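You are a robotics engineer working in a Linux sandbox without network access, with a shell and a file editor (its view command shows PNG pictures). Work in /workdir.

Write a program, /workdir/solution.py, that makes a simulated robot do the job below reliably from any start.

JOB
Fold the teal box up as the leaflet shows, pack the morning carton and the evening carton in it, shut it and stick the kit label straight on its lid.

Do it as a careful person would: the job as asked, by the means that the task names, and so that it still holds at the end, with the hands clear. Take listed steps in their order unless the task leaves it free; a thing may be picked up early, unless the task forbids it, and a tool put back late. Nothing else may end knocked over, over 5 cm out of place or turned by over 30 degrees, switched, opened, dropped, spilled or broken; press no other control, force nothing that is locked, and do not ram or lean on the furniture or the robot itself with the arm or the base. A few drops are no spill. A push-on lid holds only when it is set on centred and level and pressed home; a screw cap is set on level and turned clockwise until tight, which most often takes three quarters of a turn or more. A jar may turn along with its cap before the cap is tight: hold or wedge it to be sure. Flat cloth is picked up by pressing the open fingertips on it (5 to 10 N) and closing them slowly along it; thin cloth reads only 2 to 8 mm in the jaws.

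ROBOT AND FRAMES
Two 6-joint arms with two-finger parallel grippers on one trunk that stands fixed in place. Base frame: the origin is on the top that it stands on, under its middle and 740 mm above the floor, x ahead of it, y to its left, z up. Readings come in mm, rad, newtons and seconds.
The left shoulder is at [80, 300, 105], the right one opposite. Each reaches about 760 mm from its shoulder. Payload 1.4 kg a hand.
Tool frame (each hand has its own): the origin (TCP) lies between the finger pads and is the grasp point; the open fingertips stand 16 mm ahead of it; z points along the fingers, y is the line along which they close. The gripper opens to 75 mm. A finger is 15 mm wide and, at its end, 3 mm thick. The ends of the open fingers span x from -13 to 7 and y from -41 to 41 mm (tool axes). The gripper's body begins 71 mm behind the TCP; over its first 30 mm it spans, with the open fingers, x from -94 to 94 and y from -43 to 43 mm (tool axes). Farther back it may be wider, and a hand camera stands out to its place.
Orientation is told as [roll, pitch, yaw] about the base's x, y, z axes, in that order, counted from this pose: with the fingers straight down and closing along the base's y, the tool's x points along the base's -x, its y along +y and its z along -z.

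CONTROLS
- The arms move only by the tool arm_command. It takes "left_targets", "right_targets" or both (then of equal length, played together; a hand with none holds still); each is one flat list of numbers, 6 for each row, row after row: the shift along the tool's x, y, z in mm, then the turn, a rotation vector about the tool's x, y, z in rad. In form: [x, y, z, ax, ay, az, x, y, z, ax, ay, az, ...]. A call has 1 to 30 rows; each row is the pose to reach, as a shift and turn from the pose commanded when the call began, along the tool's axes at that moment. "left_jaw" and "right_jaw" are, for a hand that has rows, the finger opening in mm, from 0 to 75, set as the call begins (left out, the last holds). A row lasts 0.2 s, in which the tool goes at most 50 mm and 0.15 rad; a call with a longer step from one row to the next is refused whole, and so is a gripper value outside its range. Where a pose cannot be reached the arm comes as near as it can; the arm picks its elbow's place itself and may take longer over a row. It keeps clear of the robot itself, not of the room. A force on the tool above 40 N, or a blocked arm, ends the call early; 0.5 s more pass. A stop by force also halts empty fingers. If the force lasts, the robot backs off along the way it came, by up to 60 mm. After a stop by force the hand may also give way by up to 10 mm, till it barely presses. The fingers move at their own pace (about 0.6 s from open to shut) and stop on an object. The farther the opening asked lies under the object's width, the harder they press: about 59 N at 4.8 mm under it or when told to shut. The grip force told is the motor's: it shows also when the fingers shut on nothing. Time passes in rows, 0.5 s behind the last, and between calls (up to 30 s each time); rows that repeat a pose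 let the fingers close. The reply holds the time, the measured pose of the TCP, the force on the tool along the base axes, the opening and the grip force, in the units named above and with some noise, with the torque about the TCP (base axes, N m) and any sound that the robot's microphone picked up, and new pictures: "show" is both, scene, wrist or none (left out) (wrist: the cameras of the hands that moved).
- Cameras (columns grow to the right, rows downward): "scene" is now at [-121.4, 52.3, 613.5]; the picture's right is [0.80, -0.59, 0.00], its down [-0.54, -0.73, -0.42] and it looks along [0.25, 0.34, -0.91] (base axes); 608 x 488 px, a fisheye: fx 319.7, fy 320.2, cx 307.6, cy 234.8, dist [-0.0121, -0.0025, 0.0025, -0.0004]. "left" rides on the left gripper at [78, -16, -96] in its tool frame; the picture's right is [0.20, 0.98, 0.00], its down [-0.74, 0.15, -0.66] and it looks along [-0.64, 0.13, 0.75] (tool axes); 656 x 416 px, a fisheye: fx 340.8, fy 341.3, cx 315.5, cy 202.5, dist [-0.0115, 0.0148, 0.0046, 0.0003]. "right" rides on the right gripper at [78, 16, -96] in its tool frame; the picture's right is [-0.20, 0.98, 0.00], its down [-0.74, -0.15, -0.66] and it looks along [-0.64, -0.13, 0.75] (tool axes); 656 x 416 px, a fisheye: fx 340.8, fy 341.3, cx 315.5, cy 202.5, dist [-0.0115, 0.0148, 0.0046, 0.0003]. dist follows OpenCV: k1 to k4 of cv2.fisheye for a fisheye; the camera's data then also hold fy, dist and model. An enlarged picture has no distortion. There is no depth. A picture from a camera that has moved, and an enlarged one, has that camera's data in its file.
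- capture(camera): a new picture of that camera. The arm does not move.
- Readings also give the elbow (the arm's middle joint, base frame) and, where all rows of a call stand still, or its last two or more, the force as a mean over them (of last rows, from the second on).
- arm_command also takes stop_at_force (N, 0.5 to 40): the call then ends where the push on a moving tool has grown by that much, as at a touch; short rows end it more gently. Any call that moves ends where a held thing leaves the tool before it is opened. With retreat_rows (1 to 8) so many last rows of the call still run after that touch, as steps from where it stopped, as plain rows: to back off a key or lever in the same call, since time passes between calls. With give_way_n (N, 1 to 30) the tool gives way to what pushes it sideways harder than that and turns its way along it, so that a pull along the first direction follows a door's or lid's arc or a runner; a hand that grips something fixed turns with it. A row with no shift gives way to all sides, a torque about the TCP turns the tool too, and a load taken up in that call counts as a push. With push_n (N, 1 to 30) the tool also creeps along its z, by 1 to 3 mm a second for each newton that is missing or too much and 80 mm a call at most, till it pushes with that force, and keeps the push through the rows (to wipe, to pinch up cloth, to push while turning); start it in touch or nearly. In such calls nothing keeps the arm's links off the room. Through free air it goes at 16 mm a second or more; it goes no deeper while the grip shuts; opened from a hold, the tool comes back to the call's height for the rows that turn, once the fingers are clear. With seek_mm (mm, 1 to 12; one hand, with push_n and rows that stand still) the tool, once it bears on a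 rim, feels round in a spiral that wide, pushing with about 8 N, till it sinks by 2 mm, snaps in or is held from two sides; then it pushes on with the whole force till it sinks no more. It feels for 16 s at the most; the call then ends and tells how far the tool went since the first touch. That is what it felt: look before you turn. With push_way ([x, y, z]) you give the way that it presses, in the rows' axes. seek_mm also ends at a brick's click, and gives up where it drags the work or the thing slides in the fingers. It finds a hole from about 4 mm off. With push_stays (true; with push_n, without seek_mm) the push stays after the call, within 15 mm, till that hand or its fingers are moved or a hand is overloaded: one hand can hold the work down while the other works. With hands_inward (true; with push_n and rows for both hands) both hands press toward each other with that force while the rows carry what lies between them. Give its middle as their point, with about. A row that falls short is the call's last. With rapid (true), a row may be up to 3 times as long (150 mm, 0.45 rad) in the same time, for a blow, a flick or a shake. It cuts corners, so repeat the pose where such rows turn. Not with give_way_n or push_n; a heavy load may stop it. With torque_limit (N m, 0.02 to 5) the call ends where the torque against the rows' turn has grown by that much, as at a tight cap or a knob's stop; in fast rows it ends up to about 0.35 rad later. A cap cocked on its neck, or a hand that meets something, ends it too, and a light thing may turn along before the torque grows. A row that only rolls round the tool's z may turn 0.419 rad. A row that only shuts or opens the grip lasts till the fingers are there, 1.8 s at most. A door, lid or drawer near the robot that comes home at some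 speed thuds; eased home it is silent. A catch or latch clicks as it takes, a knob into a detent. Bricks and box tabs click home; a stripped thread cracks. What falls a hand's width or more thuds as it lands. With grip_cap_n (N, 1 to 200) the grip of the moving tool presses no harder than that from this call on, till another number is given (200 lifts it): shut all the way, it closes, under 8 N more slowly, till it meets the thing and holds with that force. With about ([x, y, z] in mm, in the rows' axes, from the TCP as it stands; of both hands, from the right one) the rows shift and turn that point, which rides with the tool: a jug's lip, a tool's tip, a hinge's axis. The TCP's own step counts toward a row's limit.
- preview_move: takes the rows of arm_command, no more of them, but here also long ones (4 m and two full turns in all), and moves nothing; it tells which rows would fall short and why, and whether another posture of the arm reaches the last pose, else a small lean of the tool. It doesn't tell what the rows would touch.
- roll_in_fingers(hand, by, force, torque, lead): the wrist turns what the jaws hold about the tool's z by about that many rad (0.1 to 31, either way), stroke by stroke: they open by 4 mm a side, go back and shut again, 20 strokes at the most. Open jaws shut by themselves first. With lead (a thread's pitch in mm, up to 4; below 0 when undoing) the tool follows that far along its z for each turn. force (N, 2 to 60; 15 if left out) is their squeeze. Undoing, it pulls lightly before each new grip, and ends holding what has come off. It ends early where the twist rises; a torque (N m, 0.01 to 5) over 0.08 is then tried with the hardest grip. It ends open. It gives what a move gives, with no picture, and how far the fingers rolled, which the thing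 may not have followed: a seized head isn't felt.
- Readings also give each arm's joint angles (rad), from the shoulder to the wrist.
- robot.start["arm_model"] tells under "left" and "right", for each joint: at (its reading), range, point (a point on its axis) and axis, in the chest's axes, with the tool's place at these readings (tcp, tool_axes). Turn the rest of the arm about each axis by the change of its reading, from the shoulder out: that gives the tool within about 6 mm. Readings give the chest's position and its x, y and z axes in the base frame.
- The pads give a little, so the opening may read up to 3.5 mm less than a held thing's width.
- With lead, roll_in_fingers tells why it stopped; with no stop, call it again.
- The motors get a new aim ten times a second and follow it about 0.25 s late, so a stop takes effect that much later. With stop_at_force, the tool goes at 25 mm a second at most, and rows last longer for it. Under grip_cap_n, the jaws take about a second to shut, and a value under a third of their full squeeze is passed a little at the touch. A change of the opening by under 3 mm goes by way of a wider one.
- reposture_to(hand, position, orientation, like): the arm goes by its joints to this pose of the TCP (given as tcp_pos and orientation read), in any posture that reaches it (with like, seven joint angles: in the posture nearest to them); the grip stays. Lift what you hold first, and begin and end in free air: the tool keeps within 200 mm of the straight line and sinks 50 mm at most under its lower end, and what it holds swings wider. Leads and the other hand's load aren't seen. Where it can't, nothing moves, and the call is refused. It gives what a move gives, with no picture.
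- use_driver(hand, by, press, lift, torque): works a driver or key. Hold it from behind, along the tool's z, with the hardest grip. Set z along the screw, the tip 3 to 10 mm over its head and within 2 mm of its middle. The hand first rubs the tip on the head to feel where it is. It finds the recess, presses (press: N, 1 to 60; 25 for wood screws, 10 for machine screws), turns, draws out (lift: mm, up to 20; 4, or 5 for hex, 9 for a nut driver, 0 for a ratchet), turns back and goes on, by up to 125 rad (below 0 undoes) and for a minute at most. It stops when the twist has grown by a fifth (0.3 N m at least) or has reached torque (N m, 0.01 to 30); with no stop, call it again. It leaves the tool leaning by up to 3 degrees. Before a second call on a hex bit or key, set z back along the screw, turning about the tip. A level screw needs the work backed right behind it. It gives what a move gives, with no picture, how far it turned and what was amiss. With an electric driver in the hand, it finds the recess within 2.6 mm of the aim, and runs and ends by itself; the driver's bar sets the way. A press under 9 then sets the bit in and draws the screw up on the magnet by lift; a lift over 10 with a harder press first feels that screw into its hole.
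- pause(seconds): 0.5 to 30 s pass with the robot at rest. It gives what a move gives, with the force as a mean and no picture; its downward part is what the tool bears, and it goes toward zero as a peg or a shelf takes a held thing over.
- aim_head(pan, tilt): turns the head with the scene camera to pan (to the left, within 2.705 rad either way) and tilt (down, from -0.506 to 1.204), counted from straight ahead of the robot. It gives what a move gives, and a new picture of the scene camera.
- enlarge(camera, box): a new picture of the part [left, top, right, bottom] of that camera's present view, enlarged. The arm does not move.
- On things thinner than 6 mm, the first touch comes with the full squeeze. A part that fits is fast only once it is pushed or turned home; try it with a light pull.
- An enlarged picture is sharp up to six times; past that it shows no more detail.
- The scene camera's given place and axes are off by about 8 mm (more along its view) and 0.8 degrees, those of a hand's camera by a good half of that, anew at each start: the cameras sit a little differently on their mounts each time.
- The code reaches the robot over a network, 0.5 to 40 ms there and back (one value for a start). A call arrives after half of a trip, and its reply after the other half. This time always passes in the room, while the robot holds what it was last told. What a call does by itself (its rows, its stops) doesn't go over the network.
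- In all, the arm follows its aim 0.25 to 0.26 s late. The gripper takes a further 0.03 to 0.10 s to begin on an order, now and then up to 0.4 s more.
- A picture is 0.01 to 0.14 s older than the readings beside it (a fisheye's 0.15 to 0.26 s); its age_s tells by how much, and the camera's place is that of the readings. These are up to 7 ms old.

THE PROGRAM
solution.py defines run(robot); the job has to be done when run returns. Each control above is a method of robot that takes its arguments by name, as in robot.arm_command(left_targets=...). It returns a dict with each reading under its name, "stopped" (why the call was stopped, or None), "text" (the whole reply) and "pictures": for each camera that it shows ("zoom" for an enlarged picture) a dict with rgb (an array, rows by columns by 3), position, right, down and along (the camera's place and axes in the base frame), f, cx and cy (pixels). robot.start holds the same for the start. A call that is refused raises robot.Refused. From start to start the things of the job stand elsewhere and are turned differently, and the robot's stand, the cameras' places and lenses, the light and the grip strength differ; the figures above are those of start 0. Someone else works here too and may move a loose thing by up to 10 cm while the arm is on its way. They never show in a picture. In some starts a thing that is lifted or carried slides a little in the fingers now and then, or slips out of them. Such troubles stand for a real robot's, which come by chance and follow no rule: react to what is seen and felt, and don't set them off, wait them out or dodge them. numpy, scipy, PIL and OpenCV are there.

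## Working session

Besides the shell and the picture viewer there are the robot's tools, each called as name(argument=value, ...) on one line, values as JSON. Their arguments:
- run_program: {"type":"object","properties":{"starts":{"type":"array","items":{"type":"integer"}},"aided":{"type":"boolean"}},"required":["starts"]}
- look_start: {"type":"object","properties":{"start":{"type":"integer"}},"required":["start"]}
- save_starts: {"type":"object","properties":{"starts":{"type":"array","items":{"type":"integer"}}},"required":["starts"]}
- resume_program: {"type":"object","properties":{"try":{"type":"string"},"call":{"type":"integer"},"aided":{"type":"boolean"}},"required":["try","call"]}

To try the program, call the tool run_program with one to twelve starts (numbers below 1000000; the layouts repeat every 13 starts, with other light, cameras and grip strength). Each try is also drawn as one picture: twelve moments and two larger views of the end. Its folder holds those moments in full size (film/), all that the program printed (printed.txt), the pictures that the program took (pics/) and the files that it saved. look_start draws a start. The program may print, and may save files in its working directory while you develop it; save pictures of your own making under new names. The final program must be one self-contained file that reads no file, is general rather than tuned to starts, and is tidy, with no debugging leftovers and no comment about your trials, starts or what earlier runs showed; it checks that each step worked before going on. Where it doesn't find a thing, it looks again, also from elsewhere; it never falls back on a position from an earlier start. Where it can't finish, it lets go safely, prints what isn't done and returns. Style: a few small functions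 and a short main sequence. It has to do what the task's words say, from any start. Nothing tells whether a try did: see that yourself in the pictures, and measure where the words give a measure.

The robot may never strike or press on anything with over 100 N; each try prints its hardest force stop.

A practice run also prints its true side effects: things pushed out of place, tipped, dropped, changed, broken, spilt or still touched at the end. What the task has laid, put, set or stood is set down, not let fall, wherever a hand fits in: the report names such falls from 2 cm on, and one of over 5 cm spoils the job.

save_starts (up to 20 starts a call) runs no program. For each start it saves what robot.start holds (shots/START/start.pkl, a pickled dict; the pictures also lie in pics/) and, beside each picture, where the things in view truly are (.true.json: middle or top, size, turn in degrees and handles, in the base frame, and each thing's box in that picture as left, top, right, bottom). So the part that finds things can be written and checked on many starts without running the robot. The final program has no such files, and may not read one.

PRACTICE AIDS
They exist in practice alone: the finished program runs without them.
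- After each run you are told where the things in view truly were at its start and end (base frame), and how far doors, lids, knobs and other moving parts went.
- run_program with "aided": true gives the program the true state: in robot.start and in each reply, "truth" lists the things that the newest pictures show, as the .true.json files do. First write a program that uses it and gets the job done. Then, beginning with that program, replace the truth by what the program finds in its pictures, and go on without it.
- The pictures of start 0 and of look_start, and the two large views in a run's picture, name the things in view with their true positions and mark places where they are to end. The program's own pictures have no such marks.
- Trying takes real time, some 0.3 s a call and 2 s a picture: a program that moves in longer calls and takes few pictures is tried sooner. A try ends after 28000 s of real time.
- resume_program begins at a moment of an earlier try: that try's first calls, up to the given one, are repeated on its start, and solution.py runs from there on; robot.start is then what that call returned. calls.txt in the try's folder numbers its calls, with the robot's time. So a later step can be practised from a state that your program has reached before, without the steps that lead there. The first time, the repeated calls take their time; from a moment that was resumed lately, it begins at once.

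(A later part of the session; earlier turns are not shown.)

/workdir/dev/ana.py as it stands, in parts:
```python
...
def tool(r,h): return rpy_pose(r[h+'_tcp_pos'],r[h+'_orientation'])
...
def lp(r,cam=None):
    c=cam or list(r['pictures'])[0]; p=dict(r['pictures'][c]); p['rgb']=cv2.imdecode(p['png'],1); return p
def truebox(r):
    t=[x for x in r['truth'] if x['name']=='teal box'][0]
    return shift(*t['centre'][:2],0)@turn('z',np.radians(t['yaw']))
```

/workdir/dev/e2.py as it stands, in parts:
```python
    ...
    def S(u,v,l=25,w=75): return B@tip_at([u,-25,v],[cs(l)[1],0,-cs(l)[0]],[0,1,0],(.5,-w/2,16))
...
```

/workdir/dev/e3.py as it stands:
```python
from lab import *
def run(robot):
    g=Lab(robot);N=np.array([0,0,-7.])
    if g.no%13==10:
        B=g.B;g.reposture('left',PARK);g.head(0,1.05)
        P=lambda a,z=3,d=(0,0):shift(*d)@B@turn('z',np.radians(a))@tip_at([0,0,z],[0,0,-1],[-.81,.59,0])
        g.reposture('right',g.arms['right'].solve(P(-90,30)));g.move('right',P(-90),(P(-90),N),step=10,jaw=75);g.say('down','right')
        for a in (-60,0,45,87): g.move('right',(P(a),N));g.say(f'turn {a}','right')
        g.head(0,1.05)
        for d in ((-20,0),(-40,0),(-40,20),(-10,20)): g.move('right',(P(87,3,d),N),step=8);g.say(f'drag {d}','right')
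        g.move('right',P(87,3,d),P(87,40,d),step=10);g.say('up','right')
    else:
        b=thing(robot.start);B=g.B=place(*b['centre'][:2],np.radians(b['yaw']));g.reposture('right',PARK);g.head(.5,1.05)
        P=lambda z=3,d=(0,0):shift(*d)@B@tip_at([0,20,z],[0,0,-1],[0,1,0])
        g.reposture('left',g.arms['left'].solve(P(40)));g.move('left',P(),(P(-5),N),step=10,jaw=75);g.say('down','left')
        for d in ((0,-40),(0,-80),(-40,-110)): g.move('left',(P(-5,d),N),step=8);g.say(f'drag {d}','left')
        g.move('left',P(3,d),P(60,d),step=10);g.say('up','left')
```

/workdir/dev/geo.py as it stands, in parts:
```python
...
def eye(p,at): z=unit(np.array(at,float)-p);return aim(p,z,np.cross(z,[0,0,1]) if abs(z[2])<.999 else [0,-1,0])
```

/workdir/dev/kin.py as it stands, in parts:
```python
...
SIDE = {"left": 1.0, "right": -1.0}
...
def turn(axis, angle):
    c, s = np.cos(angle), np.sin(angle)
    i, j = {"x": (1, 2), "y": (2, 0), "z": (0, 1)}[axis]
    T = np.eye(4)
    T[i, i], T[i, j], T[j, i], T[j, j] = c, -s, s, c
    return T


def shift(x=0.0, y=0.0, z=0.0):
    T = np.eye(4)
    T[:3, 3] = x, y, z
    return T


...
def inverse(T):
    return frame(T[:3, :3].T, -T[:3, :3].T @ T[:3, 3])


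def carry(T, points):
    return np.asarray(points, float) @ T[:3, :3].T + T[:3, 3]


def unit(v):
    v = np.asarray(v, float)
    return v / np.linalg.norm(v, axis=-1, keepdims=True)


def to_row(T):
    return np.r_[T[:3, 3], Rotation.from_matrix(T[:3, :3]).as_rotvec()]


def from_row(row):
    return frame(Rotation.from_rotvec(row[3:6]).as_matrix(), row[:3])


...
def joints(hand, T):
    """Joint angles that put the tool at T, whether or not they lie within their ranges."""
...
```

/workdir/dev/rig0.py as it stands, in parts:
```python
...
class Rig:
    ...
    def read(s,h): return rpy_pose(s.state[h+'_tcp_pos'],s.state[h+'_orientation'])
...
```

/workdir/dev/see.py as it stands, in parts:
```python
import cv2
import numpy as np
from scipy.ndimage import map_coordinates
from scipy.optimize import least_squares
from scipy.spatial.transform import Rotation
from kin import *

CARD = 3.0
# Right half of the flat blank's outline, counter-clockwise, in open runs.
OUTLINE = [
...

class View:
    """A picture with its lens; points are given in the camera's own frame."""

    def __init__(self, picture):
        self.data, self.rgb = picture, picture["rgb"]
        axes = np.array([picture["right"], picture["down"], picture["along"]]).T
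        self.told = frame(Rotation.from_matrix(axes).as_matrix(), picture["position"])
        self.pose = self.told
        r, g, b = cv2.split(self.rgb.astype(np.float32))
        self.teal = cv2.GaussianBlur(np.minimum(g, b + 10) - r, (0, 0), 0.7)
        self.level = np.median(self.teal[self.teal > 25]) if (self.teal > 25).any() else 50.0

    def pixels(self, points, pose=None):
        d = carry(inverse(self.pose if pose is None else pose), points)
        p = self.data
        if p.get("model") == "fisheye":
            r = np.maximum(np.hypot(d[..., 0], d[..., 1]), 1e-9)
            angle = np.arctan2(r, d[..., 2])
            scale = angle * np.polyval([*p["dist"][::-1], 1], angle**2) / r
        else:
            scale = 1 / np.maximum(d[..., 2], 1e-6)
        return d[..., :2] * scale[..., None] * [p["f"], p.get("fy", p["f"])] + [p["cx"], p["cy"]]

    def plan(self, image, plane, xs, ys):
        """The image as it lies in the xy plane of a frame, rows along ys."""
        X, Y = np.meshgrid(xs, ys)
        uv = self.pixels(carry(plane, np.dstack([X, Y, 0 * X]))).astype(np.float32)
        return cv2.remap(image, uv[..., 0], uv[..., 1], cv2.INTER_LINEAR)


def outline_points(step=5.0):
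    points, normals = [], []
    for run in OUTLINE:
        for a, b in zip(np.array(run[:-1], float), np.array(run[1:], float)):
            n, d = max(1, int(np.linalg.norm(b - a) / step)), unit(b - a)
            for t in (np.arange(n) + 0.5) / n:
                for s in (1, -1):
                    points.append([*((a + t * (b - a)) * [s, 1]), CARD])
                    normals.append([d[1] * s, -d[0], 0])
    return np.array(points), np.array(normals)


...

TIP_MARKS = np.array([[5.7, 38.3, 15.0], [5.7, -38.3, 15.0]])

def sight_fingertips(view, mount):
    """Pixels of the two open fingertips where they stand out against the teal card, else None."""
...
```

View /workdir/pics/m.png

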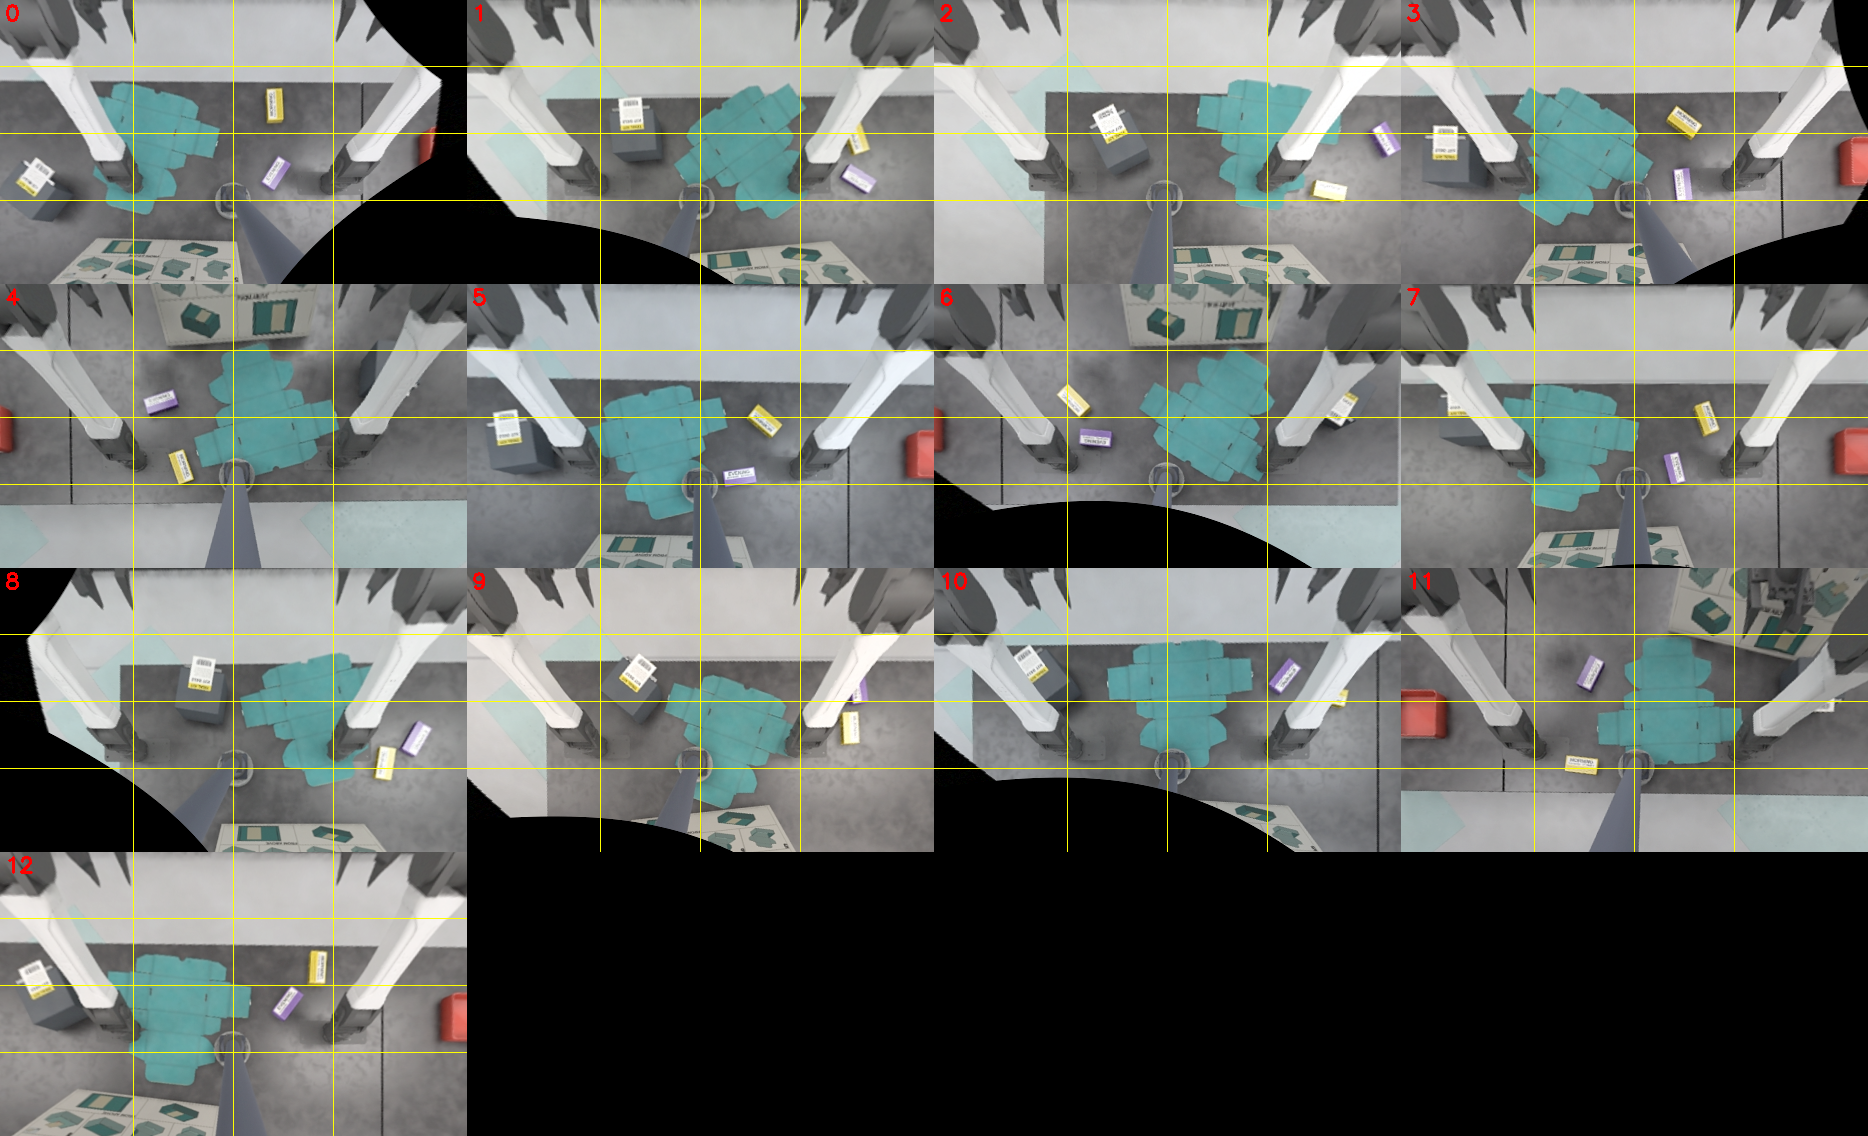

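```bash
cd /workdir/dev
cat g7.py | head -40; python3 mont.py 8 2 900 pics/052_right.png pics/051_zoom.png
```

```text
from ana import *
from cal import *
import time
np.set_printoptions(precision=2,suppress=True,linewidth=170)
for run in ('5_10','5_23'):
    L=load(run);B=truebox(L[0]);S=[];tips={h:[] for h in SIDE};V={};touch=[]
    for k,r in L.items():
        for h in SIDE:
            if k and h in r['pictures'] and r[h+'_tcp_pos'][2]>30:
                v=View(lp(r,h));s=sight_blank(v,B);V[h]=v
                if s: S.append((h,joints(h,tool(r,h)),0,*s))
                if r[h+'_gripper_width']>74:
                    t=sight_fingertips(v,mount(h))
                    if t is not None: tips[h].append(t)
    for h in SIDE: print(h,len(tips[h]),np.median(tips[h],0).ravel(),np.median(abs(tips[h]-np.median(tips[h],0)),0).ravel(),to_row(inverse(mount(h))@inverse(tool(L[0],h))@View(lp(L[0],h)).told)*[1,1,1,1e3,1e3,1e3])
    for use in (0,1):
        t=time.time();e,P,f=fit_errors(S,[(h,V[h],np.median(tips[h],0)) for h in SIDE]*use,[],[B]);print(len(S),'t',round(time.time()-t,1),place_of(P[0])-place_of(B),f.std(),f[-8:])
        for h,ks in (('left',(63,64,65,66,67)),('right',(157,158,159,160,161))):
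            print('  ',h,e[h][16:19],e[h][19:]*1e3,'tip z at touch',np.array([carry(true_pose(h,e[h],joints(h,tool(L[k],h))),[0,0,16])[2] for k in ks]))
    pickle.dump((e,P[0]),open(f'cal_{run.split("_")[1]}.pkl','wb'))
```

View /workdir/pics/m.png

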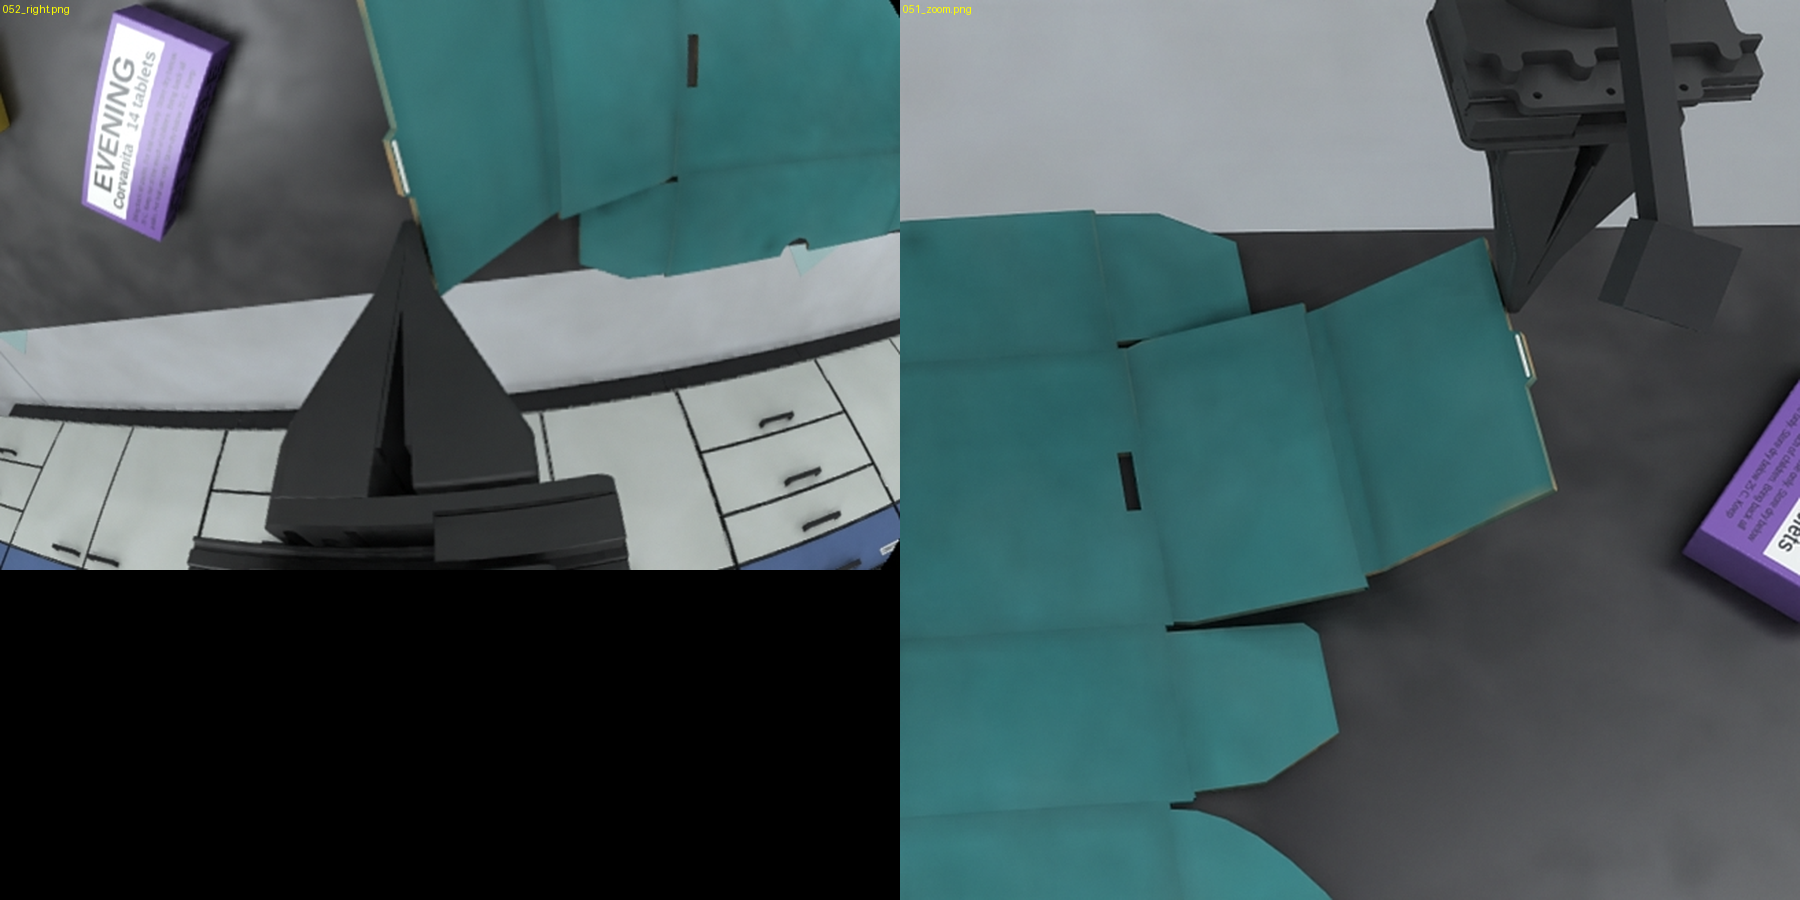

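```bash
cd /workdir/dev; mkdir -p old; cp see.py cal.py rig.py lab.py fake.py geo.py e1.py e2.py e3.py old/; mv g[1-8].py kin0.py fits5.pkl old/; rm e1.py e2.py e3.py
cat > box.py <<'EOF'
from kin import *

CARD = 3.0
# Panels of the flat blank: parent, direction from the crease, distance of the crease, corners counter-clockwise.
# The box's x points to its right, its y to the lid. Middle panels give their right half alone.
MIDDLE_PANELS = {
    "base": (None, (0, 1), 0, [(88.2, -51.5), (88.2, 51.5)]),
    "front": ("base", (0, -1), 51.5, [(85, -110.3), (85, -51.5)]),
    "back": ("base", (0, 1), 51.5, [(85, 51.5), (85, 110.5)]),
    "lid": ("back", (0, 1), 110.5, [(76.6, 110.5), (76.6, 210)]),
    "tuck": ("lid", (0, 1), 210, [(72.8, 210), (72.8, 242.5), (71.2, 250), (66.8, 256.4), (60.4, 260.7), (52.8, 262.3)]),
}
SIDE_PANELS = {
    "outer": ("base", 88.2, [(88.2, -53), (147.3, -53), (147.3, 53), (88.2, 53)]),
    "top": ("outer", 147.3, [(147.3, -49), (154.1, -48.6), (154.1, 48.6), (147.3, 49)]),
    "inner": ("top", 154.1, [(154.1, -48.6), (210.5, -45.7), (210.5, 45.7), (154.1, 48.6)]),
    "front ear": ("front", 85, [(85, -108), (107, -106.7), (131.1, -92.5), (131.1, -58.5), (127.5, -54.8), (85, -54.8)]),
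    "back ear": ("back", 85, [(85, 54.8), (127.5, 54.8), (131.1, 58.5), (131.1, 92.5), (107, 106.7), (85, 108)]),
    "wing": ("lid", 76.6, [(76.6, 112.5), (84, 113.3), (92, 117), (102, 124), (111, 133), (120, 144), (127, 155.3),
                           (127, 186), (76.6, 203.5)]),
}


def list_panels():
    panels = {name: (parent, way, at, half + [(-x, y) for x, y in half[::-1]])
              for name, (parent, way, at, half) in MIDDLE_PANELS.items()}
    for side, s in (("right", 1), ("left", -1)):
        for name, (parent, at, corners) in SIDE_PANELS.items():
            parent = f"{side} {parent}" if parent in SIDE_PANELS else parent
            panels[f"{side} {name}"] = (parent, (s, 0), at, [(s * x, y) for x, y in corners[::s]])
    return panels


def list_rims(step=5.0):
    """Points along all panels' edges: the panel's number, the point and the edge's direction."""
    rims = []
    for number, (*_, corners) in enumerate(PANELS.values()):
        ring = np.c_[corners, np.zeros(len(corners))]
        for a, b in zip(ring, np.roll(ring, -1, 0)):
            n = max(1, int(np.linalg.norm(b - a) / step))
            rims += [(number, a + t * (b - a), unit(b - a) * (t > 0)) for t in np.r_[0, (np.arange(n) + 0.5) / n]]
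    return [np.array(column) for column in zip(*rims)]


PANELS = list_panels()
RIM_PANEL, RIM_POINT, RIM_WAY = list_rims()


def panel_frames(folds):
    """Where each panel's flat coordinates have gone, given the creases' angles in degrees."""
    frames = {}
    for name, (parent, (dx, dy), at, _) in PANELS.items():
        crease, angle = shift(dx * at, dy * at, CARD / 2), np.radians(folds.get(name, 0))
        bend = turn("x", dy * angle) if dy else turn("y", -dx * angle)
        frames[name] = frames.get(parent, np.eye(4)) @ crease @ bend @ inverse(crease)
    return frames


def folded(folds, panels, points):
    frames = np.array(list(panel_frames(folds).values()))[panels]
    return np.einsum("nij,nj->ni", frames[:, :3, :3], points) + frames[:, :3, 3]


def place(x, y, yaw):
    return shift(x, y) @ turn("z", yaw)


def place_of(T):
    return np.array([T[0, 3], T[1, 3], np.arctan2(T[1, 0], T[0, 0])])
EOF
python3 - <<'EOF'
s=open('old/see.py').read()
view=s[s.index('class View'):s.index('def outline_points')]
tips=s[s.index('TIP_MARKS ='):]
open('see.py','w').write('''import cv2
import numpy as np
from scipy.ndimage import map_coordinates
from scipy.optimize import least_squares
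from scipy.spatial.transform import Rotation
from box import *


'''+view+'''def silhouette(view, camera, folds):
    """Rim points that outline the box for a camera given in the box's frame: panels, points, pixels, outward ways."""
    inside = np.array([carry(inverse(F), camera[:3, 3])[2] > 0 for F in panel_frames(folds).values()])
    points = RIM_POINT + np.outer(inside[RIM_PANEL], [0, 0, CARD])
    uv, ahead = (view.pixels(folded(folds, RIM_PANEL, points + d * RIM_WAY), camera) for d in (0, 0.5))
    covered = np.zeros(view.teal.shape, np.uint8)
    for number in range(len(PANELS)):
        cv2.fillPoly(covered, [np.round(np.clip(uv[RIM_PANEL == number], -9999, 9999)).astype(np.int32)], 1)
    out = unit((ahead - uv + 1e-9) @ [[0, 1], [-1, 0]])
    cover = [sum(map_coordinates(covered, (uv + s * d * out).T[::-1], order=0, cval=9) for d in (3, 6)) for s in (1, -1)]
    keep = (cover[0] + cover[1] == 2) & (cover[0] != 1) & RIM_WAY.any(1)
    return RIM_PANEL[keep], points[keep], uv[keep], (out * (1.0 - cover[0][:, None]))[keep]


def teal_edges(view, camera, folds, reach):
    """The silhouette's points for which the teal ends within reach: panels, points, found pixels, outward ways."""
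    panels, points, uv, out = silhouette(view, camera, folds)
    steps = np.arange(-reach - 3, reach + 3.01, 0.5)
    line = uv[:, None] + steps[None, :, None] * out[:, None]
    teal = map_coordinates(view.teal, [line[..., 1], line[..., 0]], order=1, cval=np.nan)
    drop = np.nan_to_num(teal[:, :-8] - teal[:, 8:], nan=-99) - 0.002 * view.level * np.abs(steps[4:-4])
    k = np.clip(drop.argmax(1), 2, len(steps) - 11)
    window = teal[np.arange(len(k))[:, None], k[:, None] + np.arange(-2, 11)]
    weight = np.clip(-np.diff(window), 0, None) ** 2
    at = steps[k] - 0.75 + 0.5 * (weight @ np.arange(12)) / (weight.sum(1) + 1e-9)
    found = (window[:, 0] - window[:, -1] > 0.5 * view.level) & np.isfinite(at)
    return panels[found], points[found], (uv + at[:, None] * out)[found], out[found]


def edge_misses(view, camera, folds, edges):
    panels, points, uv, out = edges
    return ((view.pixels(folded(folds, panels, points), camera) - uv) * out).sum(1)


def match_blank(view, guess, span, angles, cell=2.5):
    """Best place of the flat blank's shape in the view within span of a guess, and how well it fits."""
    n, m = int(290 / cell), int(span / cell)
    grid = np.arange(-n - m, n + m + 1) * cell
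    seen = view.plan((view.teal > 0.5 * view.level).astype(np.float32), guess @ shift(z=CARD), grid, grid)
    best = (-1.0, guess)
    for angle in angles:
        filled = np.zeros((2 * n + 1, 2 * n + 1), np.float32)
        corners = np.round(carry(turn("z", angle), RIM_POINT)[:, :2] / cell + n).astype(np.int32)
        for number in range(len(PANELS)):
            cv2.fillPoly(filled, [corners[RIM_PANEL == number]], 1)
        rim = filled - cv2.GaussianBlur(filled, (0, 0), 12 / cell)
        _, score, _, (i, j) = cv2.minMaxLoc(cv2.matchTemplate(seen, rim / (rim * filled).sum(), cv2.TM_CCORR))
        if score > best[0]:
            best = (score, guess @ shift((i - m) * cell, (j - m) * cell) @ turn("z", angle))
    return best[1], best[0]


def sight_blank(view, guess):
    """The camera's pose in the flat blank's frame with a weight matrix for its errors, or None."""
    camera = inverse(match_blank(view, guess, 60, np.radians(np.arange(-8, 9, 2)))[0]) @ view.pose
    for reach in (20, 14, 8, 4, 3):
        edges = teal_edges(view, camera, {}, reach)
        if len(edges[0]) < 50:
            return None

        def misses(row):
            return np.r_[edge_misses(view, camera @ from_row(row), {}, edges), 0.03 * row[:3], 6 * row[3:]]

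        fit = least_squares(misses, np.zeros(6), loss="cauchy", f_scale=reach / 6, x_scale=[1] * 3 + [0.004] * 3)
        camera = camera @ from_row(fit.x)
    good = np.abs(fit.fun[:-6]) < 1.0
    if good.sum() < 50 or good.mean() < 0.7:
        return None
    J = np.array([(misses(d) - misses(-d))[:-6][good] / (2 * d.sum()) for d in np.diag([0.1] * 3 + [5e-4] * 3)])
    return camera, np.linalg.cholesky(J @ J.T / good.sum() + 1e-9 * np.eye(6)).T


def fit_box(views, box, folds, loose, reaches=(16, 10, 5, 3)):
    """The box's place and the angles of its loose creases in the views, and how many edge points bear them out."""

    def unpack(v):
        return box @ place(*v[:3] * [15, 15, 0.1]), {**folds, **{n: folds[n] + 8 * d for n, d in zip(loose, v[3:])}}

    def misses(v):
        B, angles = unpack(v)
        return np.concatenate([v] + [edge_misses(w, inverse(B) @ w.pose, angles, e) for w, e in zip(views, edges)])

    v = np.zeros(3 + len(loose))
    for reach in reaches:
        B, angles = unpack(v)
        edges = [teal_edges(view, inverse(B) @ view.pose, angles, reach) for view in views]
        v = least_squares(misses, v, loss="cauchy", f_scale=reach / 5, ftol=1e-3).x
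    return *unpack(v), (np.abs(misses(v)[len(v):]) < 1.5).sum()


'''+tips)
s=open('cal.py').read()
s=s[:s.index('def place(x')]+s[s.index('def fit_errors'):]
s=s[:s.index('def fit_errors')]+'''def fit_errors(sights, tips, blank):
    """Errors of both arms and the blank's place that explain what the hands saw, and what is left unexplained.

    sights: (hand, joints, camera pose in the blank's frame, weights); tips: (hand, view, fingertip pixels)
    """
    loads, n = [gravity_torques(hand, q) for hand, q, *_ in sights], len(ERROR_MEAN)

    def unpack(v):
        errors = {hand: ERROR_MEAN + ERROR_SPREAD * v[i * n:(i + 1) * n] for i, hand in enumerate(SIDE)}
        return errors, blank @ place(*v[2 * n:] * [30, 30, 0.1])

    def misses(v):
        errors, B = unpack(v)
        mounts = {hand: mount(hand) @ from_row(errors[hand][16:]) for hand in SIDE}
        out = [v]
        for (hand, q, seen, weights), load in zip(sights, loads):
            camera = true_pose(hand, errors[hand], q, load) @ mounts[hand]
            out.append(weights @ to_row(inverse(B @ seen) @ camera) / 0.3)
        for hand, view, pixels in tips:
            out.append((view.pixels(TIP_MARKS, mounts[hand]) - pixels).ravel() / 0.7)
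        return np.concatenate(out)

    fit = least_squares(misses, np.zeros(2 * n + 3), method="lm", ftol=1e-3)
    return *unpack(fit.x), fit.fun[len(fit.x):].std()
'''
open('cal.py','w').write(s)
EOF
cat > t1.py <<'EOF'
from ana import *
from cal import *
import time
np.set_printoptions(precision=2,suppress=True,linewidth=170)
for run in ('5_10','5_23'):
    L=load(run);B=truebox(L[0]);S=[];tips={h:[] for h in SIDE};V={};t=time.time();n=0
    for k,r in L.items():
        for h in SIDE:
            if k and h in r['pictures'] and r[h+'_tcp_pos'][2]>30:
                v=View(lp(r,h));s=sight_blank(v,B);V[h]=v;n+=1
                if s: S.append((h,joints(h,tool(r,h)),*s))
                if r[h+'_gripper_width']>74:
                    p=sight_fingertips(v,mount(h))
                    if p is not None: tips[h].append(p)
    print(n,len(S),time.time()-t)
    for sub in (S,S[::2],S[1::2],S[::3],S[1::4]):
        e,P,f=fit_errors(sub,[(h,V[h],np.median(tips[h],0)) for h in SIDE],B);print(len(sub),place_of(P)-place_of(B),round(f,2),end=' ')
        for h,ks in (('left',(63,64,65,66,67)),('right',(157,158,159,160,161))):
            p=np.array([carry(inverse(P)@true_pose(h,e[h],joints(h,tool(L[k],h))),[0,0,16]) for k in ks]);print(p.mean(0),end=' ')
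        print()
EOF
python3 t1.py
```

```text
46 46 6.284577369689941
46 [ 2.   -3.52 -0.01] 0.95 [-8.84  3.84  2.97] [-2.25 -4.27  2.73] 
23 [ 2.3  -2.42 -0.  ] 0.7 [-8.98  3.77  3.12] [-3.31 -4.07  2.25] 
23 [ 1.98 -2.59 -0.01] 0.85 [-8.6   3.91  2.7 ] [-1.73 -3.98  2.9 ] 
16 [ 3.09 -1.67  0.  ] 0.84 [-8.69  3.74  2.4 ] [-2.13 -4.54  2.29] 
12 [ 1.16 -2.69 -0.01] 0.7 [-9.24  4.08  2.96] [-1.65 -4.16  2.82] 
46 45 5.835573196411133
45 [ 1.76 -3.52 -0.01] 0.92 [-8.73  2.98  2.99] [-1.94 -4.94  3.35] 
23 [ 1.19 -3.45 -0.01] 0.74 [-8.76  2.79  3.18] [-1.43 -4.84  3.46] 
22 [ 2.41 -1.91 -0.01] 0.74 [-8.61  3.24  2.8 ] [-2.9  -4.76  2.72] 
15 [ 2.02 -1.72 -0.01] 0.69 [-8.75  3.19  2.63] [-2.04 -4.31  3.15] 
11 [ 2.59 -1.49 -0.  ] 0.62 [-9.29  3.11  2.79] [-2.43 -5.09  1.8 ] 
```

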